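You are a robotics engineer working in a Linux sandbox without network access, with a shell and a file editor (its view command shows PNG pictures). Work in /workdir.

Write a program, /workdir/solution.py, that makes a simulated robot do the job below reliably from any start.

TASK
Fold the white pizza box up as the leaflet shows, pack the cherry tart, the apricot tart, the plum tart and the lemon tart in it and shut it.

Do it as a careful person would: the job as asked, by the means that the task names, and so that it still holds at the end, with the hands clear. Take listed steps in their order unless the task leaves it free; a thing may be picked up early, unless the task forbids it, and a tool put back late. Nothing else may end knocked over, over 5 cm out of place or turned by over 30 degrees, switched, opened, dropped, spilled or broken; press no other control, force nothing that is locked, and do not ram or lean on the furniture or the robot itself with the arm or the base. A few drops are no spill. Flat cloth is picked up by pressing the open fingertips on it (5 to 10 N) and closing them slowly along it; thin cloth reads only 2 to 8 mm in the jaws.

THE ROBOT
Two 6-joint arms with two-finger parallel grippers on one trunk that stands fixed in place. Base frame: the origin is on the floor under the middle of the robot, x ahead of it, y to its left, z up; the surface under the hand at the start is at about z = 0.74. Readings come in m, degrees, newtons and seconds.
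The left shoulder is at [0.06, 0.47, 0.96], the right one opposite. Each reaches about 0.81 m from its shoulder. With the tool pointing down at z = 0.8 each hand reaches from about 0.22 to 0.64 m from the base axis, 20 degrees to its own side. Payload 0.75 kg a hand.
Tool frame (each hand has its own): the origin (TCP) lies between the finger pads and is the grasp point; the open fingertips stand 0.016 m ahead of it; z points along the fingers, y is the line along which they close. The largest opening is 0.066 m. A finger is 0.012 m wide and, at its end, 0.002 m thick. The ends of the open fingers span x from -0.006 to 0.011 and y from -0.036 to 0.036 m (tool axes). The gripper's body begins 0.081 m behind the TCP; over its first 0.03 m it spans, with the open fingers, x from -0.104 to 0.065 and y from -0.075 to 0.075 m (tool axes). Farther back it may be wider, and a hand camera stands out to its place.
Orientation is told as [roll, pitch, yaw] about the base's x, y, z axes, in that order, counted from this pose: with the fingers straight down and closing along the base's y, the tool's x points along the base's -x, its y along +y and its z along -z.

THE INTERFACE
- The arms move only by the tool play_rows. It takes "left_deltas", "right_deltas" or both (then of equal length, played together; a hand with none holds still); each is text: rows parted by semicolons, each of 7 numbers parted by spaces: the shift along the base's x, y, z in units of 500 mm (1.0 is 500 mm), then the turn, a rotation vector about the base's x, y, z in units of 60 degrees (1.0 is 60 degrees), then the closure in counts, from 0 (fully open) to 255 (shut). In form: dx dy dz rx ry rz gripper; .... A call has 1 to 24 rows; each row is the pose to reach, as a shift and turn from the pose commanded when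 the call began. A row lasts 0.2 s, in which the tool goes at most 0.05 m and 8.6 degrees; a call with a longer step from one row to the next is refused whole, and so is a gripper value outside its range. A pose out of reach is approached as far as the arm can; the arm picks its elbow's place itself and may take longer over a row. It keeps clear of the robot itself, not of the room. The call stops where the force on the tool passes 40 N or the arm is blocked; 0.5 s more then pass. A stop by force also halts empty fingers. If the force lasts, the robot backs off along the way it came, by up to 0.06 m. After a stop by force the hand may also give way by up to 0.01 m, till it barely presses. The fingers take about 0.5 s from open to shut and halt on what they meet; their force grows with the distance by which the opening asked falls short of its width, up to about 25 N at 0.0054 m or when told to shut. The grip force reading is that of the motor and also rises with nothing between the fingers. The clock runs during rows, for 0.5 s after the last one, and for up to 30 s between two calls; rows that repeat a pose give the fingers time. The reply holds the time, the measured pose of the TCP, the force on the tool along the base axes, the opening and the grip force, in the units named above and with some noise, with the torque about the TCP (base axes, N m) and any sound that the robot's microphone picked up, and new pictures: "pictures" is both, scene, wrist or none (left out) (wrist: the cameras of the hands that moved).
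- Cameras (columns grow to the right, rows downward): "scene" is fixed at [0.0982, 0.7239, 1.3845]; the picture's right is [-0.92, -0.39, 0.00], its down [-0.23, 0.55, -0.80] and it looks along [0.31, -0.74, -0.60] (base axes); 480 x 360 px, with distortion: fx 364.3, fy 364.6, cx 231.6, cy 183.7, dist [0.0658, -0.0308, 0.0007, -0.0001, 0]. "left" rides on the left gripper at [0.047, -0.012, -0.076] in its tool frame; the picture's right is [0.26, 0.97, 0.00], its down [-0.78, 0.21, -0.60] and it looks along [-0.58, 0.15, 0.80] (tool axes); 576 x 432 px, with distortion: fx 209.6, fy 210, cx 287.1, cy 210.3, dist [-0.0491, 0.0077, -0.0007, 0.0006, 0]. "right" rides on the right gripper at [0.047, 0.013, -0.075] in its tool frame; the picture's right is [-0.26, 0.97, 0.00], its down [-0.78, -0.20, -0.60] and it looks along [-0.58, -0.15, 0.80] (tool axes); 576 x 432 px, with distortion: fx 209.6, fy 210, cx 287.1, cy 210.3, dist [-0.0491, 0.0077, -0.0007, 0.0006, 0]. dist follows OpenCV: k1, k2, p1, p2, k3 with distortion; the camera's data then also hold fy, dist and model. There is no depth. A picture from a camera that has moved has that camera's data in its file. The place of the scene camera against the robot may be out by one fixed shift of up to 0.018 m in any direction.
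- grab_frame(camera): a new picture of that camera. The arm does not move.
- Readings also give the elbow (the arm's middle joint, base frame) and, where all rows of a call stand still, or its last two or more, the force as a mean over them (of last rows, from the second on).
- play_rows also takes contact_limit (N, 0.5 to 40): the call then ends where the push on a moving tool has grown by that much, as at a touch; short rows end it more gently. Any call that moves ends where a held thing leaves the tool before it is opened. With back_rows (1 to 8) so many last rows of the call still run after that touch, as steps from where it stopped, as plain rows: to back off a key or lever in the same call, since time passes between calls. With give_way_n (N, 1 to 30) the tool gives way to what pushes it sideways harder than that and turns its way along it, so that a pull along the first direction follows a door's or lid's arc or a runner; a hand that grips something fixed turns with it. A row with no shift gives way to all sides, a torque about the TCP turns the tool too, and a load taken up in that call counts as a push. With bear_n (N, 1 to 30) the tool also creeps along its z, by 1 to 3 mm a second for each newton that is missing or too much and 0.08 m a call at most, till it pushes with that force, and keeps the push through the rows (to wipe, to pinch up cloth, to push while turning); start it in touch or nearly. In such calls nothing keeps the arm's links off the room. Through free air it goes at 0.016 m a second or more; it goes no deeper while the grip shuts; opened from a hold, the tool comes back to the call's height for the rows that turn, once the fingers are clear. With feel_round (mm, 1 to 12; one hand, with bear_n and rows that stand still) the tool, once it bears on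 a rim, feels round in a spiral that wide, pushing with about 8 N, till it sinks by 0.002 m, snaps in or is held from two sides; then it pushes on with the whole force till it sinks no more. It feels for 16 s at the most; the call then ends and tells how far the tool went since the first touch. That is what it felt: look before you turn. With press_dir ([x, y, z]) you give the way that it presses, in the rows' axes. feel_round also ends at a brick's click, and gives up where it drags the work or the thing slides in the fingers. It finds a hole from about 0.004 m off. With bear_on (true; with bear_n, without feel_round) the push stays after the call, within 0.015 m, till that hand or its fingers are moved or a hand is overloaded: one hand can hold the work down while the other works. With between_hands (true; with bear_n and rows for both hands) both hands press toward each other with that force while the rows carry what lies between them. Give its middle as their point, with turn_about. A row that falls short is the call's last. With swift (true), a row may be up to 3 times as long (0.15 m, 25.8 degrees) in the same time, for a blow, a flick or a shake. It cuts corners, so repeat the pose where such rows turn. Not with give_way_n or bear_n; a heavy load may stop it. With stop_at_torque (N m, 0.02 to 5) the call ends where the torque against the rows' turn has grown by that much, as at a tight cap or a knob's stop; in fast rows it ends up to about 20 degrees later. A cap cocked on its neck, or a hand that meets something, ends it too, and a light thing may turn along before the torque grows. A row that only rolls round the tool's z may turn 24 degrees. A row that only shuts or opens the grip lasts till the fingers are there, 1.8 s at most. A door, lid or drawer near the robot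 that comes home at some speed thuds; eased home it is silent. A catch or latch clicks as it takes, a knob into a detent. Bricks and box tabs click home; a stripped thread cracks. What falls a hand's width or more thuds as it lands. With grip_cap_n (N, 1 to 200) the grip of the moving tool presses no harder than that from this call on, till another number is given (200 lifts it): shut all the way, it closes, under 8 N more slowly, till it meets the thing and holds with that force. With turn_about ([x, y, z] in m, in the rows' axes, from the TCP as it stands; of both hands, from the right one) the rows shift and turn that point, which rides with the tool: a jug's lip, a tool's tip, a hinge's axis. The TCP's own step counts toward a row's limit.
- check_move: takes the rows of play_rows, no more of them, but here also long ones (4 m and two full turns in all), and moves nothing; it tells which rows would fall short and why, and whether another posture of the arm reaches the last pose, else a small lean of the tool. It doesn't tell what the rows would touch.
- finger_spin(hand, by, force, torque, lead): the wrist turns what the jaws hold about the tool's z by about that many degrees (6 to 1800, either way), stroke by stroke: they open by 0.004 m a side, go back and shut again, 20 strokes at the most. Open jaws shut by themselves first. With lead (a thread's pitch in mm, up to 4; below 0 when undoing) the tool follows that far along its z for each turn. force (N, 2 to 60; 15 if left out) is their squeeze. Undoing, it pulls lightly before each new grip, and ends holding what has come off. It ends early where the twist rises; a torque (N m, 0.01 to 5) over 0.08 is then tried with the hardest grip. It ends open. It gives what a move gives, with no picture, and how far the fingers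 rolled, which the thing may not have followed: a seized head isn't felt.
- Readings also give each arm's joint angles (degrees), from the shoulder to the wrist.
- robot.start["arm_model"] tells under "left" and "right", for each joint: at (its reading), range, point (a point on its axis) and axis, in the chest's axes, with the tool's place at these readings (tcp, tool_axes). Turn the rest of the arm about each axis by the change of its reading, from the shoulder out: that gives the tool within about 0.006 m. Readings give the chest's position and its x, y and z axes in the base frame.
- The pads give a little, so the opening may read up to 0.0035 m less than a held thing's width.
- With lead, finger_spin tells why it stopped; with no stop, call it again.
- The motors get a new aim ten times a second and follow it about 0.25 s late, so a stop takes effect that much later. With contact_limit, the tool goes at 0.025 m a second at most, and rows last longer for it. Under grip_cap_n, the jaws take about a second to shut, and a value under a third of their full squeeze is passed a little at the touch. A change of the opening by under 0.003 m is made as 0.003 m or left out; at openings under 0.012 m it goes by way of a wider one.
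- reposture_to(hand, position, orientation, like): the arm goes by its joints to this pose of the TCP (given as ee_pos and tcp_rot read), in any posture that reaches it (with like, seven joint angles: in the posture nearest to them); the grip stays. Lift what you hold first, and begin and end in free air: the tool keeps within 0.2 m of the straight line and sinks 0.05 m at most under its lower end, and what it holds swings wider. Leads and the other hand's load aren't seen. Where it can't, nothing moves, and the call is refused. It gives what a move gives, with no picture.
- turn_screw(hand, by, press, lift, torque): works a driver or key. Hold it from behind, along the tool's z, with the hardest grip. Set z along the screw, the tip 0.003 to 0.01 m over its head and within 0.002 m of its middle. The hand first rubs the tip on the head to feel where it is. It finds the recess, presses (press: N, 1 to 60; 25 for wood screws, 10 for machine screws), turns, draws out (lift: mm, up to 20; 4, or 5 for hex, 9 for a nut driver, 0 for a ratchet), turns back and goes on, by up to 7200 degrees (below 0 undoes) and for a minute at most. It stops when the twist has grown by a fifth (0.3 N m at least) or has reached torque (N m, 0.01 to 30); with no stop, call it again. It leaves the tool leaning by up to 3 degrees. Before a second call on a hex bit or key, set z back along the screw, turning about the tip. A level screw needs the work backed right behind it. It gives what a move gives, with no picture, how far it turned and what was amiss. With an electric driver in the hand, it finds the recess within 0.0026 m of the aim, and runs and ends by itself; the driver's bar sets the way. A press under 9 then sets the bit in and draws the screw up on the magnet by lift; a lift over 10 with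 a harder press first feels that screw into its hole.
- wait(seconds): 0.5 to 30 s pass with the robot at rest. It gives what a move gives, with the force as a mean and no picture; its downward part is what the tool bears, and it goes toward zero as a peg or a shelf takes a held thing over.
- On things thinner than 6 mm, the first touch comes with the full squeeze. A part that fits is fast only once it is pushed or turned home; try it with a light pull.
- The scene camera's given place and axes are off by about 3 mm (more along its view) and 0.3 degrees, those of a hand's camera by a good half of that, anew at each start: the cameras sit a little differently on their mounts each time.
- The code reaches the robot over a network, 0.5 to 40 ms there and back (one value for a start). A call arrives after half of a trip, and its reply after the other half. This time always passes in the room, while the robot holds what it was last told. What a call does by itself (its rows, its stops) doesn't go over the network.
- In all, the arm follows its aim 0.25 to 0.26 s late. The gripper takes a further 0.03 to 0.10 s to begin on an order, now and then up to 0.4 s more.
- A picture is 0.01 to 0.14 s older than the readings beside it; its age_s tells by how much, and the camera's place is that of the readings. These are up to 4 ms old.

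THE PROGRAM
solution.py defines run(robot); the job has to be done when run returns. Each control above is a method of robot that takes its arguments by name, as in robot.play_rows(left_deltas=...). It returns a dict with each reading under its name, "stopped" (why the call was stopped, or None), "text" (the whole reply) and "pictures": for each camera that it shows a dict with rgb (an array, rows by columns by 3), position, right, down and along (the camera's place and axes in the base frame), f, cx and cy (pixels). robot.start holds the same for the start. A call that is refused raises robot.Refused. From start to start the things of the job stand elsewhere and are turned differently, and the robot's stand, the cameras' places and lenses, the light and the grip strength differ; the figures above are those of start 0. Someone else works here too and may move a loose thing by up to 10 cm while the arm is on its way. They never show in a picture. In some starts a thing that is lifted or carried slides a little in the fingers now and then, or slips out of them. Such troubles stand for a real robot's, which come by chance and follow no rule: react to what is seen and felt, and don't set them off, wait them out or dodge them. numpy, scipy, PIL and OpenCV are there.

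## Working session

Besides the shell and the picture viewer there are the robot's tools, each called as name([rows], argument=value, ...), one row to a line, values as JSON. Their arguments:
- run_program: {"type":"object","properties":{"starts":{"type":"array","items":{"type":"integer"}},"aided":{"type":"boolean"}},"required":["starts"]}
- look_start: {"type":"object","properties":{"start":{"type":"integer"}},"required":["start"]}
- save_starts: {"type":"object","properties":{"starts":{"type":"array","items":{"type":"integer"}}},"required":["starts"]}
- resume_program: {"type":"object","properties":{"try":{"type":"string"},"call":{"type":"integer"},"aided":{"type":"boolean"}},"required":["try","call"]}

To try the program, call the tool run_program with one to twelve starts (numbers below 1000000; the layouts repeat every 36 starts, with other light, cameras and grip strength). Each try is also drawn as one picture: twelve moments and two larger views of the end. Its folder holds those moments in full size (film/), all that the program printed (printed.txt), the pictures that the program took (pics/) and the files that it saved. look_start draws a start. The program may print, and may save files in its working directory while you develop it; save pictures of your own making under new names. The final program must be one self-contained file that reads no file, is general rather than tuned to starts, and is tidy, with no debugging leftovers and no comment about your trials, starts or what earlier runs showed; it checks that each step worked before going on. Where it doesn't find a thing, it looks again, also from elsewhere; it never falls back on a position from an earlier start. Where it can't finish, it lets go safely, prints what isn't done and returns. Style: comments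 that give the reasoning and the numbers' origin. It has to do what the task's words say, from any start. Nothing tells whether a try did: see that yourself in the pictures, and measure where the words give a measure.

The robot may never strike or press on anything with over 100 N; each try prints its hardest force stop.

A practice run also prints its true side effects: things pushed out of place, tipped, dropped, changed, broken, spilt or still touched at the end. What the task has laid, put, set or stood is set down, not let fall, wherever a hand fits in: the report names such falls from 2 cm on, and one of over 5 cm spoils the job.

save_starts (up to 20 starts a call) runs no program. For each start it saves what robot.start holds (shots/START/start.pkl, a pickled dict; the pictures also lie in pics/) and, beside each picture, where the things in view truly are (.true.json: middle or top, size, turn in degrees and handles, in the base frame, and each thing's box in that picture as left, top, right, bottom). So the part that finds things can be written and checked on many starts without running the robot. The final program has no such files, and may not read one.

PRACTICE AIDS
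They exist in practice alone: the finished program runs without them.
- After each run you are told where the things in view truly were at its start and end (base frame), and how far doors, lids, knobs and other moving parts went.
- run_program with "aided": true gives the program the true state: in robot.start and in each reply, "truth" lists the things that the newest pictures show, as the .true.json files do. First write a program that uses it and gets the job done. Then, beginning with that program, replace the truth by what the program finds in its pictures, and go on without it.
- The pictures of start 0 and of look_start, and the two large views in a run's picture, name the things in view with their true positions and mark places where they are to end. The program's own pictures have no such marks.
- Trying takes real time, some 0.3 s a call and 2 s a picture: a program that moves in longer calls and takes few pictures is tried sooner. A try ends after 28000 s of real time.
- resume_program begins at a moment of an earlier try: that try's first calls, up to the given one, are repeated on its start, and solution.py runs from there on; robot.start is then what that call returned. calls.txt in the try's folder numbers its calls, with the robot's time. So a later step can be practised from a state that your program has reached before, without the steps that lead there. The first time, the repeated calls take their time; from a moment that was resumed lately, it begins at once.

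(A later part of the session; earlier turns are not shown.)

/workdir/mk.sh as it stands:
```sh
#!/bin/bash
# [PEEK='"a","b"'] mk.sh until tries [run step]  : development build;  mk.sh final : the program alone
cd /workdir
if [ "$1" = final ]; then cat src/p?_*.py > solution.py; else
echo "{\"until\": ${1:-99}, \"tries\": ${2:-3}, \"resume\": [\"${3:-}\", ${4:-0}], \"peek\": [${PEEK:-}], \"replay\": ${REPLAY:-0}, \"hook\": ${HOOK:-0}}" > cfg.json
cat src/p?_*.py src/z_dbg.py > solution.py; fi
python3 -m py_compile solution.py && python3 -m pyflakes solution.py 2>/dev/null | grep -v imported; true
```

View /workdir/w/sheet.png

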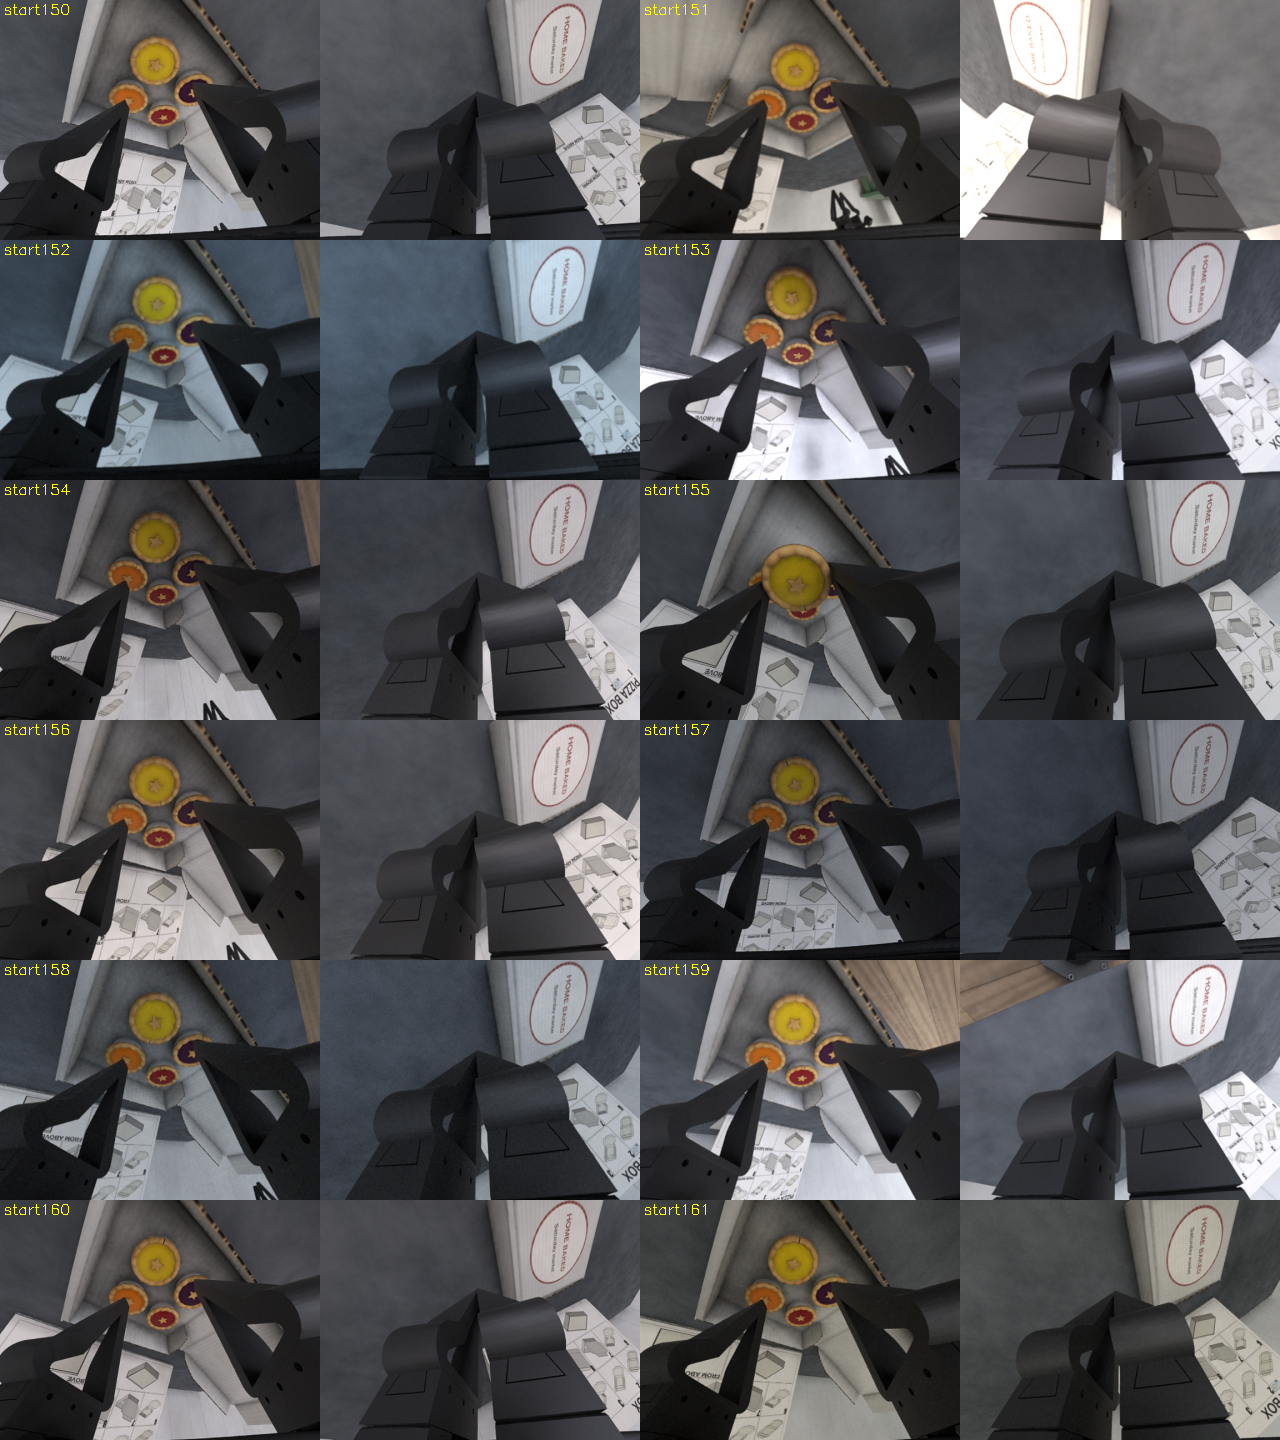

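```bash
cd /workdir && cat src/p5_fold.py
```

```text
# ---------------------------------------------------------------------------------------------
# Working on one crease. A crease keeps about 0.63 of the farthest bend that it has had, less
# 10 degrees (measured), so a wall stands upright only after a bend to about 160 degrees.

def springback(farthest):
    return 0.63 * farthest - 10


class Crease:
    """A hand at work across a crease, with one finger inside it and one outside.

    Places are (inward of the crease, over the table); a positive tilt leans the hand over the box.
    """

    def __init__(self, hand, name, along=0.0):
        self.hand, self.world, self.name = hand, hand.world, name
        _, point, axis, outline = PANELS[name]
        self.out = np.cross(UP, axis)
        self.place = point / MM + np.abs(axis) * along
        self.length = np.median(np.sort((outline - point[:2]) @ self.out[:2])[-2:]) / MM
        self.dip = 2.1                  # how far the outer fingertip reaches down a flat wall's edge
        self.press = 19                 # N on the inner fingertip; the joints' friction reads as up to 20 more
        self.shove = 4 if name == "inner" else 8    # N, see bite; less where the arm would read it as too much

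    def outer(self, inward, z, tilt, width=0.0, ask=None, push=(0, 0)):
        """The pose with the outer fingertip at this place; push is (inward, down)."""
        world, out = self.world, self.world.towards(*self.out)
        across = out * cos(tilt) + UP * sin(tilt)
        usual = self.hand.pose(0, 0, 0, crosswise=abs(self.out[0]) > 0.5).axes[:, 1]
        tip = world.at(*self.place[:2], z + self.hand.level) - (out * inward + across * width / 2) * MM
        return Pose(tip, frame(out * sin(tilt) - UP * cos(tilt), across * np.sign(usual @ out)),
                    width if ask is None else ask, -out * push[0] - UP * push[1])

    def inner(self, inset, rise, tilt, width, ask=None, press=0.0, shove=0.0):
        """The pose with the inner fingertip inset from the crease and rise over the card."""
        return self.outer(inset - width * cos(tilt), CARD / MM + rise + width * sin(tilt), tilt, width, ask, (shove, press))

    def on_wall(self, angle, r, tilt, ask, press=0.0):
        """The pose with the middle of the fingertips r up a wall that stands at this angle."""
        return self.outer(-r * cos(angle), CARD / MM / 2 + r * sin(angle), tilt, 0, ask, (0, press))

    def inner_tip(self):
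        """Inset of the inner fingertip and its rise over the card, as read."""
        tip, axes = self.hand.here()[:2]
        across = axes[:, 1] * np.sign(axes[:, 1] @ self.world.towards(*self.out))
        local = self.world.local(tip - across * self.hand.width * MM / 2)
        return (self.place - local) @ self.out, local[2] - self.hand.level - CARD / MM

    def hover(self, angle):
        """Over the crease, with the open fingers either side of the wall's plan."""
        return self.inner(4, max(25, self.length * sin(angle) + 10), 0, min(self.length + 12, FULL_WIDTH))

    def overlook(self):
        return self.outer(85, 80, 0, 0, FULL_WIDTH)

    def measure(self, tries=4):
        """The wall's angle. From one place two angles can look alike, so it is seen from two."""
        hand, views = self.hand, []
        if hand.height < 90:
            hand.move(self.hover(90), stride=15)
        for pose in (self.overlook(), self.hover(90)):
            hand.arrive(pose)
            views += hand.rig.views(hand.name)
        try:
            hand.rig.observe(earlier=views)
        except Failed:
            if tries == 0 or not rides_along(views):
                raise
            print(f"The {self.name} hangs on the fingertip.")
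            self.prise_off(4 - tries)
            return self.measure(tries - 1)
        if self.world.doubt(self.name) > 6:
            raise Failed(f"the {self.name} can't be made out")
        return self.world.angle(self.name)

    def prise_off(self, effort):
        """A bent crease can clamp the inner fingertip, so that the blank is lifted with it.
        Set it down, bring the outer finger over the wall, and open the crease with that."""
        hand, at, wide = self.hand, self.inner, self.length + 10
        self.world.expect(self.name, 45, 25)
        hand.move(at(4, 15, 15, wide), at(4, 3, 30, wide), at(4, 1, 50, wide), stride=10, cap=FULL_GRIP)
        hand.move(*[at(4, 1, 50, width) for width in (*np.linspace(wide, 10, 5), 10)], stride=10)
        hand.move(at(4, 3, 25, 10), at(4, 6, 0, 10), at(4, 4, 0, 10, press=6 + 3 * effort), stride=6)
        hand.move(at(4, 12, 0, 10), at(4, 40, 0, 10), stride=8)

    def seat(self, angle, tilt, inset):
        """Set the inner fingertip by the crease and bring the outer finger up to the wall's edge."""
        hand, span = self.hand, self.length * cos(angle) + 3 * sin(angle) + inset
        wide, aim = self.length + 12, inset + 2
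        hand.arrive(self.inner(aim, 12, tilt, span, wide), stride=15)
        hand.move(self.inner(aim, 0, tilt, span, wide, 6), stride=4, cap=FULL_GRIP)
        hand.level = np.clip(hand.level + self.inner_tip()[1], -6, 6)
        # pressed so lightly, the box slides until the edge and the crease just fit between the fingers
        hand.move(self.inner(aim, 0, tilt, span, span + 5, 6), *[self.inner(aim, 0, tilt, span, span, 6)] * 2, stride=6)
        return self.inner_tip()[0], span

    def bite(self, angle, farthest=52):
        """Pinch a low wall between its edge and its crease and tilt the hand, so that the outer
        finger takes the edge along by friction. Friction also has to keep the inner fingertip
        from sliding under that grip; an inward shove hands part of this over to the table.
        Press and shove ease off with the tilt, to stay under the force stop."""
        hand, start, press = self.hand, -self.dip / self.length / DEG, self.press
        inset, span = self.seat(angle, start, -2)
        self.world.expect(self.name, angle + 24, 14)
        hand.move(self.inner(inset, 0, start, span, span, press), stride=6)
        hand.move(*[self.inner(inset, 0, start, span, 0, press)] * 2, cap=11)
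        inset, reached = self.inner_tip()[0], 0
        slid = 0.6 * span < hand.width < span - 4
        # A new crease resists most at about 20 degrees, with 0.24 N m. A wall that slopes
        # already needs less friction, and may rise between the jaws and let them close.
        caps, shove, least = ((13, 16, 16, 16), self.shove, span - 8) if angle < 12 else ((12, 12, 13, 13), 4, 8)
        for tilt, cap, ease in zip((9, 18, 28, farthest), caps, (0, 0, 1, 4)):
            if hand.width > least:
                hand.move(self.inner(inset, 0, tilt, hand.width, 0, press - ease, shove - ease), stride=6, cap=cap)
                reached = tilt if hand.width > least else reached
        if reached < 25:
            self.shove = min(self.shove + 3, 11)
        # Too deep, the outer fingertip stands on the table and the inner one, unloaded, slides;
        # too shallow, the outer one misses the edge.
        if reached < 18 and angle < 4:
            self.dip = np.clip(self.dip + (-0.6 if slid else 0.4), 0.7, 3)
        if hand.width < (least if reached < 25 else min(least, span / 2)):
            return self.release()
        width, inset, wide = hand.width, self.inner_tip()[0], self.length + 10
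        tilt = min(springback(angle + farthest), 35)
        hand.move(*[self.inner(inset, 0, farthest, width + 2, width + 4, 12)] * 2, self.inner(inset, 0, tilt + 5, width + 4, press=9),
                  self.inner(inset + 1, 2, tilt, width + 4), *[self.inner(inset + 3, 3, tilt, wide)] * 2, stride=8)
        hand.move(self.inner(inset + 3, 6, 0, wide), self.hover(40), stride=12)

    def stand_up(self, angle, tilt):
        """Shut the jaws on a wall that slopes enough to rise between them, then tilt it farther."""
        hand = self.hand
        inset, span = self.seat(angle, 0, 2)
        self.world.expect(self.name, (angle + springback(86 + tilt)) / 2 + 5, 15)
        hand.move(self.inner(inset, 0, 0, span, span, self.press), stride=6, cap=20)
        hand.move(*[self.inner(inset - 2, 0, 0, width, width - 3, self.press - 3) for width in np.linspace(span, 3, 10)],
                  *[self.inner(inset - 2, 0, 0, 2, 0, self.press - 3)] * 2, stride=6)
        self.check_grip()
        inset, back = self.inner_tip()[0], springback(86 + tilt) - 77
        hand.move(self.inner(inset + 1, 0, tilt, 2, 0, 12), stride=10, cap=FULL_GRIP)
        hand.move(self.inner(inset, 0, back, 2, 0, 5), self.inner(inset + 4, 3, back, 14, 24),
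                  self.on_wall(back + 83, self.length + 12, back, 24), stride=10)

    def overbend(self, angle):
        """Take the wall half way up, where the gripper's body clears the box at a tilt of 56.
        Outward the hand tilts by only 7 degrees; at the far walls the arm can't reach much more."""
        hand, r = self.hand, self.length / 2 + 1
        hand.move(self.on_wall(angle + 2, self.length + 12, -7, 26), self.on_wall(angle + 2, r, -7, 26), stride=10, cap=FULL_GRIP)
        self.world.expect(self.name, 75, 13)
        hand.move(*[self.on_wall((angle + 78) / 2, r, -7, 0)] * 3)
        self.check_grip()
        hand.move(*[self.on_wall(85 + t, r, t, 0, 8) for t in (0, 8, 16, 24, 32, 40, 48, 52, 56, 56)], stride=10)
        hand.move(*[self.on_wall(85 + t, r, t, 0, 8) for t in (45, 30, 15, 0)], self.on_wall(78, r, -7, 0), stride=12)
        hand.move(*[self.on_wall(78, r, -7, 24)] * 2, self.on_wall(82, self.length + 12, -7, 24), stride=15)

    def fold_over(self):
        """Pin the card with the inner fingertip, just beyond the wall's reach, and shut the outer
        finger on the wall until it lies almost flat. So nothing pushes the box along."""
        hand = self.hand

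        def at(width, press):
            # at these tilts the wall's edge rolls on the outer finger without sliding, until the
            # fingertip takes over, 28 mm up the wall; at the least width the wall lies at 163 degrees
            tilt = np.interp(width, (17.6, 25.4, 35, 48, 63), (27.4, 38.4, 39.8, 34.4, 25))
            return self.inner(self.length + 2, 0, tilt, width, press=press)

        hand.arrive(at(FULL_WIDTH, 0).raised(45), at(FULL_WIDTH, 0).raised(25), stride=20)
        hand.move(at(FULL_WIDTH, 0).raised(10), stride=10, cap=FULL_GRIP)
        self.world.expect(self.name, 85, 13)
        hand.move(at(FULL_WIDTH, 6), at(FULL_WIDTH, self.press - 3), stride=4)
        hand.move(*[at(width, self.press - 3) for width in (*np.linspace(63, 17.6, 16), 17.6, 17.6)], stride=6)
        hand.move(at(25, 9), at(33, 7), at(42, 5), at(52, 4), at(FULL_WIDTH, 2), at(FULL_WIDTH, 0).raised(4), stride=8)
        hand.move(at(FULL_WIDTH, 0).raised(35), stride=15)

    def check_grip(self):
        if not 1.2 < self.hand.width < 5:
            raise Failed(f"the {self.name} is not between the fingers")

    def release(self):
        """Let go in the middle of a bend. A wall that stands between the jaws is first brought
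        back upright: let spring from far over, it can clamp the fingertip in its crease."""
        hand, crease, out = self.hand, self.world.at(*self.place), self.world.towards(*self.out)
        here = hand.here()
        tilt = np.arcsin(here.axes[:, 2] @ out)
        if 1.2 < hand.width < 16 and tilt > 10 * DEG and np.linalg.norm(here.tip - crease) < 40 * MM:
            backs = [turn(np.cross(UP, out) * tilt * t) for t in np.linspace(0, 1, 5)]
            hand.move(*[Pose(crease + R @ (here.tip - crease), R @ here.axes, here.opening).pressing(5) for R in backs], stride=10)
        hand.withdraw()

    def set_to(self, rest):
        """Bend the wall in stages, each chosen by the angle seen, until it rests at this angle."""
        hand = self.hand
        hand.fly(self.overlook().raised(30))
        # A press near the table's edge would tip the box, and the robot's shelf is in the way there.
        # After a setback the box has just been placed as well as can be.
        overbent, start, nearest = False, self.world.at(0, 0), max(hand.rig.edge + 0.012, 0.3)
        if hand.rig.setbacks:
            nearest = min(nearest, self.world.at(*self.place[:2])[0] - 5 * MM)
        for _ in range(12):
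            angle = self.measure()
            if angle >= rest:
                return hand.rise(100)
            if np.linalg.norm(self.world.at(0, 0) - start) > 22 * MM or self.world.at(*self.place[:2])[0] < nearest:
                raise Failed("the box has slid from its station")
            try:
                if angle < 30:
                    self.bite(max(angle, 0), 52 if rest > 20 else 41)
                elif angle < 58:
                    self.stand_up(angle, 48 if rest > 50 else 10)
                elif rest < 80 or angle < (68 if overbent else 74):
                    self.overbend(angle)
                    overbent = True
                else:
                    self.fold_over()
            except Failed as trouble:
                print(f"While bending the {self.name}: {trouble}.")
                if "force" in str(trouble):
                    self.press, self.shove = max(self.press - 1.5, 13), max(self.shove - 3, 0)
                self.release()
                if "reach" in str(trouble):
                    raise Failed("the box has to be placed anew") from None
                hand.fly(self.overlook().raised(30))
        raise Failed(f"the {self.name} does not stay up")


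def swing_ear(hand, end, s, start, farthest, rest):
    """Swing an ear in with the shut fingers, half way up it, until it rests at this angle."""
    world, name = hand.world, named(end + " ear", s)
    e, r, lean = (-1, 43, 25) if end == "front" else (1, 38, -32)

    def at(angle, r=r):
        hinge = 91.5 + 25 / np.tan(world.angle(named("side", s)) * DEG)
        return hand.pose(s * (hinge - r * sin(angle)), e * (93.2 + r * cos(angle)), 22.5, lean)

    for _ in range(3):
        if world.doubt(name) < 6 and world.angle(name) >= rest:
            return
        first = min(start, world.angle(name) - 32)
        hand.move(at(first, r + 4).raised(55), at(first, r + 4))
        world.expect(name, 60, 25)
        hand.move(*[at(a) for a in np.linspace(first + 15, farthest, 11)], stride=12)
        hand.arrive(*[at(a) for a in np.linspace(farthest, 50, 6)], at(50).raised(55), at(75, 20).raised(60), stride=20)
        hand.rig.observe(hand.name)
        farthest += 3
    if world.doubt(name) > 6 or world.angle(name) < rest:
        raise Failed(f"the {name} does not stay in")


class Hem(Crease):
    """The front wall with its narrow top and its inner wall, which fold over the front ears.
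    The other hand pins the floor meanwhile."""

    def __init__(self, hand):
        super().__init__(hand, "front")

    @staticmethod
    def along(angle):
        return np.array([-cos(angle), sin(angle)])

    def on_inner(self, wall, top, hem, d):
        """The place d along the inner wall; hem is the sum of the top's and the inner wall's angles."""
        return 48 * self.along(wall) + 6.8 * self.along(wall + top) + d * self.along(wall + hem)

    def crease_top(self):
        """Slide the jaws over the lifted inner wall up to the narrow top, bend that by 110
        degrees, and with the same grip lift the front wall far enough for a finger to go under."""
        hand, world, at = self.hand, self.world, self.outer
        wall, top, inner = map(world.angle, ("front", "top", "inner"))
        edge, high = self.on_inner(wall, top, top + inner, 47.6)
        low, tilt = max(high - 12, 5), max(wall + top + inner, 35) - 90
        hand.move(at(edge - 20, low + 65, -20, 30), cap=FULL_GRIP)
        hand.arrive(at(edge - 16, low + 15, tilt, 30), stride=20)
        hand.rig.observe(hand.name, slid=0.5)
        hand.guide(at(edge - 14, low + 1, tilt, 30), gain=(0.8, 0.8))
        hand.guide(at(edge - 12, low, tilt, 30), at(edge + 7, max(low - 10, 5), tilt, 30))
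        for name, angle, spread in (("front", 15, 12.5), ("top", 35, 25), ("inner", 12, 6)):
            world.expect(name, angle, spread)
        hand.guide(at(-57, 17, -52, 30, push=(2, -2)))
        # the fingertips have to end on the top, which lies 48 to 55 mm from the front wall's foot
        for opening in (16, 5, 5, 5):
            hand.guide(self.on_wall(26, 51, -50, opening, -2))
            if opening == 5 and abs(np.linalg.norm((world.local(hand.here().tip) - self.place - UP * (hand.level + 1.4))[1:]) - 51) < 1:
                break
        hand.guide(*[self.on_wall(26, 51, -50, 0, -2)] * 3, gain=(0, 0))
        self.check_grip()
        hand.guide(at(-48, 14, -20, 2, 0, (-1, 3)), at(-48.5, 6, 10, 2, 0, (0, 5)), at(-48, 4, 35, 2, 0, (0, 7)), gain=(0, 0))
        self.check_grip()

        def lifted(angle, force, ask=0):
            return at(-48.5 * cos(angle), 2.5 + 48.5 * sin(angle), min(angle - 20, 15), 2, ask, (force * sin(angle), -force * cos(angle)))

        hand.guide(at(-48.5, 4, -10, 2, 0, (0, 3)), gain=(0, 0))
        hand.bias = hand.bias / 2
        hand.guide(*[lifted(angle, min(angle / 4, 4)) for angle in range(10, 51, 10)])
        free = lifted(25, 0, 24)
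        hand.guide(lifted(35, 0), lifted(25, 0), free, free, gain=(0, 0))
        # from straight above the inner wall would be seen edge-on
        hand.arrive(at(-60, 100, 5, 2, 24), at(-100, 110, -20, FULL_WIDTH), stride=15)
        self.world.expect("front", 23, 6)

    def clasp(self, wall, hem, r, push, d=36):
        """The pose with the outer fingertip r up the front wall and the inner one d along the inner wall."""
        top = np.interp(hem, (66, 100, 130, 160, 180), (59, 83, 92, 95, 75))   # its share, as measured
        inner = self.on_inner(wall, top, hem, d) - 1.4 * self.along(wall + hem + 90)
        outer = (inner[1] if r is None else r) * self.along(wall) - 1.4 * self.along(wall + 90)
        gap = inner - outer
        return self.outer(outer[0], outer[1] + 1.4, -np.arctan2(gap[1], gap[0]) / DEG, np.linalg.norm(gap), push=push)

    def roll_over(self):
        """Raise the front wall with the lower finger, fold the hem over with the upper one, and
        go down astride it until the inner wall stands on the floor."""
        hand, at, clasp = self.hand, self.outer, self.clasp

        def arc(angle):
            return at(-40 * cos(angle) - 1.4 * sin(angle), 1.4 + 40 * sin(angle) - 1.4 * cos(angle), -62, FULL_WIDTH,
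                      push=(4.2 * sin(angle), -4.2 * cos(angle)))

        hand.move(at(-100, 110, -20, FULL_WIDTH), cap=FULL_GRIP)
        hand.arrive(at(-110, 44, -62, FULL_WIDTH), stride=20)
        hand.guide(at(-76, 25, -62, FULL_WIDTH), at(-58, 14, -62, FULL_WIDTH), at(-38, 10, -62, FULL_WIDTH), gain=(0, 0.5))
        for name, angle, spread in (("front", 55, 20), ("top", 62, 8), ("inner", 50, 28)):
            self.world.expect(name, angle, spread)
        for angles in (range(24, 61, 6), (66, 72), (76, 80)):
            hand.guide(*map(arc, angles), gain=(0.8, 0.5))
        # The hem bears on the ears and so draws the sides upright, but it also pushes the ears
        # inward, where they would prop it. Eased once, it lets them spring back.
        for stretch in ([(80, 40, (4, 0))] * 3 + [(80, 66, (4, 0))], [(82, 75, (2, 3)), (82, 85, (2, 3))],
                        [(84, 92, (0, 5)), (84, 100, (0, 5)), (86, 108, (0, 6))],
                        [(86, 100, (2, 2)), (86, 90, (2, 2)), (86, 80, (4, 0)), (86, 70, (4, 0))],
                        [(86, 85, (2, 3)), (87, 92, (0, 5)), (87, 100, (0, 5)), (87, 108, (0, 5))]):
            hand.guide(*[clasp(wall, hem, 39, push) for wall, hem, push in stretch], gain=(0.6, 0))
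        hand.guide(clasp(89, 119, None, (0, 6)), clasp(89, 125, None, (0, 6)), stride=5, gain=(0.5, 0))
        # The tabs meet the floor at 158 degrees; till then the fingers slide down easily.
        for hem, d in ((138, 37), (148, 42), (153, 46), (154, 47)):
            pose = clasp(89, hem, None, (0, 2), d)
            # opened for a moment, lest the robot take that slide for a lost grip and stop
            hand.guide(*[pose.opened(hand.width + 5)] * 2 * (hem == 148), pose, stride=5, gain=(0.4, 0.6))
        # Scraping the tabs over the floor takes about all of the grip, even this low down. If they
        # stick, a roll of the hand lifts the inner wall a little, and the arm helps to push.
        for roll, outward in ((0, 0), (8, 3), (11, 6), (11, 6)):
            if hand.width > 12:
                hand.guide(*[at(-1.5, hand.height, tilt, 9, 0, (-outward, 0)) for tilt in (0, -roll, -roll, -roll, 0, 0)], gain=(0, 0))

    def lock(self):
        """With the hem pinched: ease the grip, so that the tabs can drop, and draw them down."""
        hand = self.hand
        if not 6.5 < hand.width < 12:
            raise Failed("the hem is not folded between the fingers")
        for name, angle in (("front", 89.5), ("top", 80), ("inner", 100)):
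            self.world.expect(name, angle, 4)
        for s in SIDES:
            self.world.expect(named("side", s), 88.7, 1)
            self.world.expect(named("front ear", s), 89.5, 1)
        pose = hand.here()
        for cap in (13, 7, 5, 4):
            hand.move(*[pose] * 3, cap=cap)
        for down in (1.5, 3, 4):
            if hand.rig.clicks < 2:
                hand.move(*[pose.raised(-down).pressing(3)] * 3, stride=4)
        pose = hand.here().opened(24)
        hand.move(pose, pose, pose.raised(60), stride=15, cap=FULL_GRIP)

    def press_home(self):
        """Press on the top, with the fingertips across it lest they wedge into a crease. More
        than about 20 N there would tip the box."""
        hand = self.hand
        pose = hand.pose(0, -93, 52.5, opening=30, crosswise=True)
        hand.fly(pose.raised(55))
        hand.arrive(pose.raised(12))
        hand.rig.observe(hand.name)
        pose = hand.pose(0, -93, 52.5, opening=30, crosswise=True)
        hand.move(pose.raised(3), pose.pressing(6), *[pose.pressing(14)] * 2, stride=4)
        hand.move(pose, pose.raised(50), stride=15)
        hand.move(pose.raised(65).shifted(self.world.towards(0, -0.09)))
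```

```bash
cd /workdir && ./mk.sh final && rm -rf src_f149 && cp -r src src_f149 && cp solution.py src_f149/solution_final.py && wc -l solution.py && grep -n -i -E "open\(|pickle|truth|start [0-9]|run [0-9]|trial|debug|dbg" solution.py
```

```text
2232 solution.py
```

run_program(starts=[162,163,164,165,166,167,168,169,170,171,172,173])

```text
start 162: the program ran to its end; ended at 1298 s after 744 calls; force stops 0; side effects: none; picture: runs/149_start162/film.png
truly, at the start (base frame, m): white pizza box middle [0.378, 0.066, 0.741], turned -1.0 degrees; cherry tart middle [0.446, 0.526, 0.751], turned -41.0 degrees; white pizza box inside top [0.378, 0.068, 0.743], turned -1.0 degrees; apricot tart middle [0.429, -0.252, 0.751], turned 35.0 degrees; plum tart middle [0.613, 0.407, 0.751], turned 104.0 degrees; lemon tart middle [0.452, -0.405, 0.751], turned -103.0 degrees; white pizza box wall top middle [0.375, -0.082, 0.741], turned to -0.0 degrees (shut 90.0, open 0.0); white pizza box back wall middle [0.38, 0.187, 0.741], turned to -0.0 degrees (shut 90.0, open 0.0); white pizza box inner wall middle [0.375, -0.109, 0.741], turned to 0.0 degrees (shut 90.0, open 0.0); white pizza box front wall middle [0.376, -0.055, 0.741], turned to -0.0 degrees (shut 90.0, open 0.0); white pizza box left front ear middle [0.26, -0.054, 0.741], turned to -0.0 degrees (shut 90.0, open 0.0); white pizza box lid middle [0.382, 0.302, 0.741], turned to 0.0 degrees (shut 90.0, open 0.0); white pizza box right back ear middle [0.495, 0.184, 0.741], turned to 0.0 degrees (shut 90.0, open 0.0); white pizza box left back ear middle [0.264, 0.188, 0.741], turned to 0.0 degrees (shut 90.0, open 0.0); white pizza box right lid wing middle [0.488, 0.304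, 0.741], turned to 0.0 degrees (shut 90.0, open 0.0); white pizza box left lid wing middle [0.276, 0.307, 0.741], turned to 0.0 degrees (shut 90.0, open 0.0)
truly, at the end (base frame, m): white pizza box inside top [0.412, -0.043, 0.743], turned -3.0 degrees; white pizza box wall top middle [0.407, -0.138, 0.79], turned to 83.7 degrees (shut 90.0, open 0.0); white pizza box front wall middle [0.407, -0.141, 0.766], turned to 89.4 degrees (shut 90.0, open 0.0); white pizza box inner wall middle [0.407, -0.134, 0.767], turned to 95.5 degrees (shut 90.0, open 0.0)
truly, parts that move: white pizza box wall top turns from 90 (shut) to 0 (open) degrees: -0 at the start, -0.5 to 102.7 on the way, 83.7 at the end; white pizza box back wall turns from 90 (shut) to 0 (open) degrees: -0 at the start, -0.3 to 90.5 on the way, 87.5 at the end; white pizza box inner wall turns from 90 (shut) to 0 (open) degrees: 0 at the start, 0 to 108.7 on the way, 95.5 at the end; white pizza box front wall turns from 90 (shut) to 0 (open) degrees: -0 at the start, -0.2 to 89.9 on the way, 89.4 at the end; white pizza box left front ear turns from 90 (shut) to 0 (open) degrees: -0 at the start, -7.1 to 148.5 on the way, 89.6 at the end; white pizza box lid turns from 90 (shut) to 0 (open) degrees: 0 at the start, -1.4 to 94.2 on the way, 94.2 at the end; white pizza box right back ear turns from 90 (shut) to 0 (open) degrees: 0 at the start, -6.6 to 168.6 on the way, 89.5 at the end; white pizza box left back ear turns from 90 (shut) to 0 (open) degrees: 0 at the start, -7.2 to 164.7 on the way, 89.5 at the end
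While folding the lid's wings: the box has slid from its station.
The box is folded, packed and shut.

start 163: the program ran to its end; ended at 1250 s after 715 calls; force stops 0; side effects: none; picture: runs/149_start163/film.png
truly, at the start (base frame, m): white pizza box middle [0.434, -0.038, 0.741], turned -7.0 degrees; cherry tart middle [0.334, 0.377, 0.751], turned -48.0 degrees; white pizza box inside top [0.434, -0.036, 0.743], turned -7.0 degrees; apricot tart middle [0.408, -0.364, 0.751], turned -104.0 degrees; plum tart middle [0.538, 0.384, 0.751], turned -39.0 degrees; lemon tart middle [0.49, -0.32, 0.751], turned 179.0 degrees; white pizza box left back ear middle [0.335, 0.096, 0.741], turned to 0.0 degrees (shut 90.0, open 0.0); white pizza box left lid wing middle [0.359, 0.213, 0.741], turned to 0.0 degrees (shut 90.0, open 0.0); white pizza box left front ear middle [0.304, -0.145, 0.741], turned to -0.0 degrees (shut 90.0, open 0.0); white pizza box back wall middle [0.449, 0.082, 0.741], turned to -0.0 degrees (shut 90.0, open 0.0); white pizza box lid middle [0.464, 0.196, 0.741], turned to 0.0 degrees (shut 90.0, open 0.0); white pizza box wall top middle [0.416, -0.185, 0.741], turned to -0.0 degrees (shut 90.0, open 0.0); white pizza box front wall middle [0.419, -0.158, 0.741], turned to -0.0 degrees (shut 90.0, open 0.0); white pizza box inner wall middle [0.412, -0.212, 0.741], turned to 0.0 degrees (shut 90.0, open 0.0); white pizza box left side middle [0.319, -0.024, 0.741], turned to 0.0 degrees (shut 90.0, open 0.0); white pizza box lid flap middle [0.477, 0.307, 0.741], turned to 0.0 degrees (shut 90.0, open 0.0)
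truly, at the end (base frame, m): white pizza box inside top [0.417, -0.026, 0.743], turned -2.0 degrees; white pizza box wall top middle [0.414, -0.122, 0.79], turned to 89.3 degrees (shut 90.0, open 0.0); white pizza box front wall middle [0.413, -0.125, 0.766], turned to 89.4 degrees (shut 90.0, open 0.0); white pizza box inner wall middle [0.414, -0.118, 0.766], turned to 89.9 degrees (shut 90.0, open 0.0); white pizza box back wall middle [0.42, 0.069, 0.766], turned to 87.5 degrees (shut 90.0, open 0.0)
truly, parts that move: white pizza box left back ear turns from 90 (shut) to 0 (open) degrees: 0 at the start, -8 to 165.4 on the way, 89.7 at the end; white pizza box left lid wing turns from 90 (shut) to 0 (open) degrees: 0 at the start, 0 to 161.4 on the way, 87.8 at the end; white pizza box left front ear turns from 90 (shut) to 0 (open) degrees: -0 at the start, -8 to 150.5 on the way, 89.6 at the end; white pizza box back wall turns from 90 (shut) to 0 (open) degrees: -0 at the start, -0.3 to 90.5 on the way, 87.5 at the end; white pizza box lid turns from 90 (shut) to 0 (open) degrees: 0 at the start, -1.4 to 94.6 on the way, 94.6 at the end; white pizza box wall top turns from 90 (shut) to 0 (open) degrees: -0 at the start, -0.5 to 107.7 on the way, 89.3 at the end; white pizza box front wall turns from 90 (shut) to 0 (open) degrees: -0 at the start, -0.2 to 90.9 on the way, 89.4 at the end; white pizza box inner wall turns from 90 (shut) to 0 (open) degrees: 0 at the start, 0 to 100 on the way, 89.9 at the end
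The box is folded, packed and shut.

start 164: the program ran to its end; ended at 1413 s after 822 calls; force stops 0; side effects: none; picture: runs/149_start164/film.png
truly, at the start (base frame, m): white pizza box middle [0.375, 0.028, 0.741], turned 32.0 degrees; cherry tart middle [0.385, 0.393, 0.751], turned -178.0 degrees; white pizza box inside top [0.374, 0.029, 0.743], turned 32.0 degrees; apricot tart middle [0.443, -0.255, 0.751], turned -21.0 degrees; plum tart middle [0.433, 0.31, 0.751], turned -84.0 degrees; lemon tart middle [0.274, -0.356, 0.751], turned -7.0 degrees; white pizza box back wall middle [0.311, 0.13, 0.741], turned to -0.0 degrees (shut 90.0, open 0.0); white pizza box right back ear middle [0.409, 0.191, 0.741], turned to 0.0 degrees (shut 90.0, open 0.0); white pizza box lid middle [0.25, 0.228, 0.741], turned to -0.0 degrees (shut 90.0, open 0.0); white pizza box left side middle [0.276, -0.033, 0.741], turned to 0.0 degrees (shut 90.0, open 0.0); white pizza box left front ear middle [0.341, -0.137, 0.741], turned to -0.0 degrees (shut 90.0, open 0.0); white pizza box left back ear middle [0.213, 0.069, 0.741], turned to 0.0 degrees (shut 90.0, open 0.0); white pizza box right lid wing middle [0.338, 0.287, 0.741], turned to 0.0 degrees (shut 90.0, open 0.0); white pizza box right side middle [0.473, 0.089, 0.741], turned to 0.0 degrees (shut 90.0, open 0.0); white pizza box left lid wing middle [0.158, 0.175, 0.741], turned to 0.0 degrees (shut 90.0, open 0.0); white pizza box front wall middle [0.438, -0.075, 0.741], turned to -0.0 degrees (shut 90.0, open 0.0)
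truly, at the end (base frame, m): white pizza box inside top [0.424, -0.039, 0.743], turned -5.0 degrees; white pizza box wall top middle [0.416, -0.134, 0.79], turned to 85.1 degrees (shut 90.0, open 0.0); white pizza box front wall middle [0.416, -0.137, 0.766], turned to 89.4 degrees (shut 90.0, open 0.0); white pizza box inner wall middle [0.417, -0.13, 0.766], turned to 94.2 degrees (shut 90.0, open 0.0); white pizza box back wall middle [0.431, 0.057, 0.766], turned to 87.5 degrees (shut 90.0, open 0.0)
truly, parts that move: white pizza box back wall turns from 90 (shut) to 0 (open) degrees: -0 at the start, -0.4 to 90.5 on the way, 87.5 at the end; white pizza box right back ear turns from 90 (shut) to 0 (open) degrees: 0 at the start, -7.5 to 169 on the way, 89.6 at the end; white pizza box lid turns from 90 (shut) to 0 (open) degrees: -0 at the start, -1.4 to 94.6 on the way, 94.6 at the end; white pizza box left side turns from 90 (shut) to 0 (open) degrees: 0 at the start, 0 to 141.3 on the way, 89.6 at the end; white pizza box left front ear turns from 90 (shut) to 0 (open) degrees: -0 at the start, -8.5 to 144.7 on the way, 89.6 at the end; white pizza box left back ear turns from 90 (shut) to 0 (open) degrees: 0 at the start, -8.6 to 168.2 on the way, 89.6 at the end; white pizza box right lid wing turns from 90 (shut) to 0 (open) degrees: 0 at the start, 0 to 164.1 on the way, 88.7 at the end; white pizza box right side turns from 90 (shut) to 0 (open) degrees: 0 at the start, 0 to 140.7 on the way, 89.6 at the end
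While raising the sides: the box has slid from its station.
The box is folded, packed and shut.

start 165: the program ran to its end; ended at 1297 s after 737 calls; force stops 0; side effects: none; picture: runs/149_start165/film.png
truly, at the start (base frame, m): white pizza box middle [0.434, -0.171, 0.741], turned 23.0 degrees; cherry tart middle [0.39, 0.402, 0.751], turned -170.0 degrees; white pizza box inside top [0.433, -0.169, 0.743], turned 23.0 degrees; apricot tart middle [0.405, -0.471, 0.751], turned 91.0 degrees; plum tart middle [0.326, 0.291, 0.751], turned -99.0 degrees; lemon tart middle [0.582, -0.445, 0.751], turned 114.0 degrees; white pizza box lid middle [0.341, 0.046, 0.741], turned to -0.0 degrees (shut 90.0, open 0.0); white pizza box lid flap middle [0.298, 0.149, 0.741], turned to 0.0 degrees (shut 90.0, open 0.0); white pizza box right lid wing middle [0.437, 0.091, 0.741], turned to 0.0 degrees (shut 90.0, open 0.0); white pizza box left lid wing middle [0.243, 0.008, 0.741], turned to 0.0 degrees (shut 90.0, open 0.0); white pizza box back wall middle [0.387, -0.06, 0.741], turned to -0.0 degrees (shut 90.0, open 0.0); white pizza box inner wall middle [0.503, -0.332, 0.741], turned to 0.0 degrees (shut 90.0, open 0.0); white pizza box wall top middle [0.492, -0.307, 0.741], turned to -0.0 degrees (shut 90.0, open 0.0); white pizza box right back ear middle [0.493, -0.015, 0.741], turned to 0.0 degrees (shut 90.0, open 0.0); white pizza box front wall middle [0.481, -0.282, 0.741], turned to -0.0 degrees (shut 90.0, open 0.0); white pizza box left front ear middle [0.376, -0.329, 0.741], turned to -0.0 degrees (shut 90.0, open 0.0)
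truly, at the end (base frame, m): white pizza box inside top [0.419, -0.047, 0.743], turned -6.0 degrees; white pizza box wall top middle [0.41, -0.141, 0.79], turned to 84.6 degrees (shut 90.0, open 0.0); white pizza box front wall middle [0.409, -0.145, 0.766], turned to 89.5 degrees (shut 90.0, open 0.0); white pizza box inner wall middle [0.41, -0.138, 0.767], turned to 95.2 degrees (shut 90.0, open 0.0)
truly, parts that move: white pizza box lid turns from 90 (shut) to 0 (open) degrees: -0 at the start, -1.4 to 94.6 on the way, 94.6 at the end; white pizza box lid flap turns from 90 (shut) to 0 (open) degrees: 0 at the start, 0 to 105.4 on the way, 84.4 at the end; white pizza box right lid wing turns from 90 (shut) to 0 (open) degrees: 0 at the start, 0 to 160.3 on the way, 87.8 at the end; white pizza box left lid wing turns from 90 (shut) to 0 (open) degrees: 0 at the start, 0 to 162 on the way, 87.8 at the end; white pizza box back wall turns from 90 (shut) to 0 (open) degrees: -0 at the start, -0.4 to 90.5 on the way, 87.5 at the end; white pizza box inner wall turns from 90 (shut) to 0 (open) degrees: 0 at the start, 0 to 108.7 on the way, 95.2 at the end; white pizza box wall top turns from 90 (shut) to 0 (open) degrees: -0 at the start, -0.4 to 106.8 on the way, 84.6 at the end; white pizza box right back ear turns from 90 (shut) to 0 (open) degrees: 0 at the start, -8.9 to 169.9 on the way, 89.6 at the end
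The box is folded, packed and shut.

start 166: the program ran to its end; ended at 1283 s after 737 calls; force stops 0; side effects: none; picture: runs/149_start166/film.png
truly, at the start (base frame, m): white pizza box middle [0.433, -0.052, 0.741], turned 6.0 degrees; cherry tart middle [0.504, 0.412, 0.751], turned 147.0 degrees; white pizza box inside top [0.433, -0.05, 0.743], turned 6.0 degrees; apricot tart middle [0.319, -0.343, 0.751], turned 64.0 degrees; plum tart middle [0.359, 0.401, 0.751], turned -90.0 degrees; lemon tart middle [0.466, -0.283, 0.751], turned 17.0 degrees; white pizza box left side middle [0.318, -0.064, 0.741], turned to 0.0 degrees (shut 90.0, open 0.0); white pizza box left front ear middle [0.332, -0.186, 0.741], turned to -0.0 degrees (shut 90.0, open 0.0); white pizza box left lid wing middle [0.302, 0.175, 0.741], turned to 0.0 degrees (shut 90.0, open 0.0); white pizza box left back ear middle [0.305, 0.055, 0.741], turned to 0.0 degrees (shut 90.0, open 0.0); white pizza box lid middle [0.408, 0.183, 0.741], turned to 0.0 degrees (shut 90.0, open 0.0); white pizza box front wall middle [0.446, -0.172, 0.741], turned to -0.0 degrees (shut 90.0, open 0.0); white pizza box lid flap middle [0.395, 0.294, 0.741], turned to 0.0 degrees (shut 90.0, open 0.0); white pizza box wall top middle [0.449, -0.199, 0.741], turned to -0.0 degrees (shut 90.0, open 0.0); white pizza box back wall middle [0.42, 0.068, 0.741], turned to -0.0 degrees (shut 90.0, open 0.0); white pizza box inner wall middle [0.452, -0.226, 0.741], turned to 0.0 degrees (shut 90.0, open 0.0)
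truly, at the end (base frame, m): white pizza box middle [0.416, -0.029, 0.741], turned 0.0 degrees; white pizza box inside top [0.416, -0.028, 0.743], turned 0.0 degrees; white pizza box wall top middle [0.416, -0.123, 0.79], turned to 88.2 degrees (shut 90.0, open 0.0); white pizza box front wall middle [0.416, -0.126, 0.766], turned to 89.4 degrees (shut 90.0, open 0.0); white pizza box inner wall middle [0.416, -0.119, 0.766], turned to 91.1 degrees (shut 90.0, open 0.0); white pizza box back wall middle [0.417, 0.068, 0.766], turned to 87.5 degrees (shut 90.0, open 0.0)
truly, parts that move: white pizza box left side turns from 90 (shut) to 0 (open) degrees: 0 at the start, 0 to 141.7 on the way, 89.6 at the end; white pizza box left front ear turns from 90 (shut) to 0 (open) degrees: -0 at the start, -9.5 to 148.2 on the way, 89.6 at the end; white pizza box left lid wing turns from 90 (shut) to 0 (open) degrees: 0 at the start, 0 to 160.4 on the way, 88.3 at the end; white pizza box left back ear turns from 90 (shut) to 0 (open) degrees: 0 at the start, -9.6 to 166.6 on the way, 89.5 at the end; white pizza box lid turns from 90 (shut) to 0 (open) degrees: 0 at the start, -1.4 to 94.6 on the way, 94.6 at the end; white pizza box front wall turns from 90 (shut) to 0 (open) degrees: -0 at the start, -0.2 to 91.2 on the way, 89.4 at the end; white pizza box lid flap turns from 90 (shut) to 0 (open) degrees: 0 at the start, 0 to 108.9 on the way, 85 at the end; white pizza box wall top turns from 90 (shut) to 0 (open) degrees: -0 at the start, -0.2 to 106.9 on the way, 88.2 at the end
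While folding the lid's wings: the box has slid from its station.
The box is folded, packed and shut.

start 167: the program ran to its end; ended at 1297 s after 741 calls; force stops 3, the hardest at 40 N; side effects: none; picture: runs/149_start167/film.png
truly, at the start (base frame, m): white pizza box middle [0.378, -0.105, 0.741], turned 21.0 degrees; cherry tart middle [0.233, 0.311, 0.751], turned 131.0 degrees; white pizza box inside top [0.378, -0.104, 0.743], turned 21.0 degrees; apricot tart middle [0.341, -0.454, 0.751], turned -116.0 degrees; plum tart middle [0.34, 0.315, 0.751], turned -159.0 degrees; lemon tart middle [0.573, -0.438, 0.751], turned 83.0 degrees; white pizza box back wall middle [0.336, 0.008, 0.741], turned to -0.0 degrees (shut 90.0, open 0.0); white pizza box lid middle [0.296, 0.116, 0.741], turned to 0.0 degrees (shut 90.0, open 0.0); white pizza box right back ear middle [0.444, 0.048, 0.741], turned to 0.0 degrees (shut 90.0, open 0.0); white pizza box right lid wing middle [0.394, 0.156, 0.741], turned to 0.0 degrees (shut 90.0, open 0.0); white pizza box left back ear middle [0.228, -0.033, 0.741], turned to 0.0 degrees (shut 90.0, open 0.0); white pizza box left lid wing middle [0.195, 0.082, 0.741], turned to 0.0 degrees (shut 90.0, open 0.0); white pizza box lid flap middle [0.257, 0.22, 0.741], turned to 0.0 degrees (shut 90.0, open 0.0); white pizza box right side middle [0.487, -0.065, 0.741], turned to 0.0 degrees (shut 90.0, open 0.0); white pizza box left side middle [0.27, -0.146, 0.741], turned to 0.0 degrees (shut 90.0, open 0.0); white pizza box left front ear middle [0.313, -0.26, 0.741], turned to -0.0 degrees (shut 90.0, open 0.0)
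truly, at the end (base frame, m): white pizza box inside top [0.409, -0.037, 0.743], turned -4.0 degrees; white pizza box wall top middle [0.402, -0.132, 0.79], turned to 88.5 degrees (shut 90.0, open 0.0); white pizza box front wall middle [0.401, -0.135, 0.766], turned to 89.4 degrees (shut 90.0, open 0.0); white pizza box inner wall middle [0.402, -0.128, 0.766], turned to 90.7 degrees (shut 90.0, open 0.0)
truly, parts that move: white pizza box back wall turns from 90 (shut) to 0 (open) degrees: -0 at the start, -0.3 to 90.5 on the way, 87.5 at the end; white pizza box lid turns from 90 (shut) to 0 (open) degrees: 0 at the start, -1.5 to 94.6 on the way, 94.6 at the end; white pizza box right back ear turns from 90 (shut) to 0 (open) degrees: 0 at the start, -8.2 to 169.4 on the way, 89.5 at the end; white pizza box right lid wing turns from 90 (shut) to 0 (open) degrees: 0 at the start, 0 to 161.1 on the way, 87.8 at the end; white pizza box left back ear turns from 90 (shut) to 0 (open) degrees: 0 at the start, -9.1 to 164 on the way, 89.4 at the end; white pizza box left lid wing turns from 90 (shut) to 0 (open) degrees: 0 at the start, 0 to 160.1 on the way, 87.8 at the end; white pizza box lid flap turns from 90 (shut) to 0 (open) degrees: 0 at the start, 0 to 105.7 on the way, 85.1 at the end; white pizza box right side turns from 90 (shut) to 0 (open) degrees: 0 at the start, 0 to 140.9 on the way, 89.6 at the end
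While bending the wing-: stopped in row 3 (left hand): the force on the tool passed its limit at 40 N (the readings are from after the stop); the commanded pose is now the measured one.
While bending the wing-: stopped in row 5 (left hand): the force on the tool passed its limit at 40 N (the readings are from after the stop); the commanded pose is now the measured one.
While bending the flap: stopped in row 3 (left hand): the force on the tool passed its limit at 40 N (the readings are from after the stop); the commanded pose is now the measured one.
The box is folded, packed and shut.

start 168: the program ran to its end; ended at 1388 s after 799 calls; force stops 1, the hardest at 40 N; side effects: none; picture: runs/149_start168/film.png
truly, at the start (base frame, m): white pizza box middle [0.386, -0.046, 0.741], turned 18.0 degrees; cherry tart middle [0.398, 0.374, 0.751], turned -65.0 degrees; white pizza box inside top [0.386, -0.045, 0.743], turned 18.0 degrees; apricot tart middle [0.41, -0.424, 0.751], turned 125.0 degrees; plum tart middle [0.551, 0.295, 0.751], turned -167.0 degrees; lemon tart middle [0.609, -0.405, 0.751], turned -50.0 degrees; white pizza box back wall middle [0.348, 0.068, 0.741], turned to -0.0 degrees (shut 90.0, open 0.0); white pizza box lid middle [0.311, 0.178, 0.741], turned to 0.0 degrees (shut 90.0, open 0.0); white pizza box left front ear middle [0.316, -0.199, 0.741], turned to -0.0 degrees (shut 90.0, open 0.0); white pizza box left back ear middle [0.239, 0.031, 0.741], turned to 0.0 degrees (shut 90.0, open 0.0); white pizza box left lid wing middle [0.21, 0.147, 0.741], turned to 0.0 degrees (shut 90.0, open 0.0); white pizza box right back ear middle [0.458, 0.104, 0.741], turned to 0.0 degrees (shut 90.0, open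 0.0); white pizza box right lid wing middle [0.411, 0.214, 0.741], turned to 0.0 degrees (shut 90.0, open 0.0); white pizza box wall top middle [0.433, -0.187, 0.741], turned to -0.0 degrees (shut 90.0, open 0.0); white pizza box inner wall middle [0.442, -0.212, 0.741], turned to 0.0 degrees (shut 90.0, open 0.0); white pizza box front wall middle [0.425, -0.161, 0.741], turned to -0.0 degrees (shut 90.0, open 0.0)
truly, at the end (base frame, m): white pizza box inside top [0.413, -0.044, 0.743], turned -3.0 degrees; white pizza box wall top middle [0.409, -0.139, 0.79], turned to 86.5 degrees (shut 90.0, open 0.0); white pizza box front wall middle [0.409, -0.142, 0.766], turned to 89.5 degrees (shut 90.0, open 0.0); white pizza box inner wall middle [0.409, -0.136, 0.766], turned to 94.0 degrees (shut 90.0, open 0.0)
truly, parts that move: white pizza box back wall turns from 90 (shut) to 0 (open) degrees: -0 at the start, -0.3 to 90.5 on the way, 87.5 at the end; white pizza box lid turns from 90 (shut) to 0 (open) degrees: 0 at the start, -1.3 to 94.6 on the way, 94.6 at the end; white pizza box left front ear turns from 90 (shut) to 0 (open) degrees: -0 at the start, -8.5 to 148.4 on the way, 89.6 at the end; white pizza box left back ear turns from 90 (shut) to 0 (open) degrees: 0 at the start, -8.6 to 166 on the way, 89.5 at the end; white pizza box left lid wing turns from 90 (shut) to 0 (open) degrees: 0 at the start, 0 to 161.6 on the way, 88.3 at the end; white pizza box right back ear turns from 90 (shut) to 0 (open) degrees: 0 at the start, -7.4 to 168.7 on the way, 89.5 at the end; white pizza box right lid wing turns from 90 (shut) to 0 (open) degrees: 0 at the start, 0 to 160.8 on the way, 87.8 at the end; white pizza box wall top turns from 90 (shut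) to 0 (open) degrees: -0 at the start, -0.5 to 110.5 on the way, 86.5 at the end
While folding the lid's wings: the box has slid from its station.
While bending the wing-: stopped in row 5 (left hand): the force on the tool passed its limit at 40 N (the readings are from after the stop); the commanded pose is now the measured one.
While packing the plum tart: the plum tart has been moved.
The box is folded, packed and shut.

start 169: the program ran to its end; ended at 1332 s after 770 calls; force stops 1, the hardest at 40 N; side effects: none; picture: runs/149_start169/film.png
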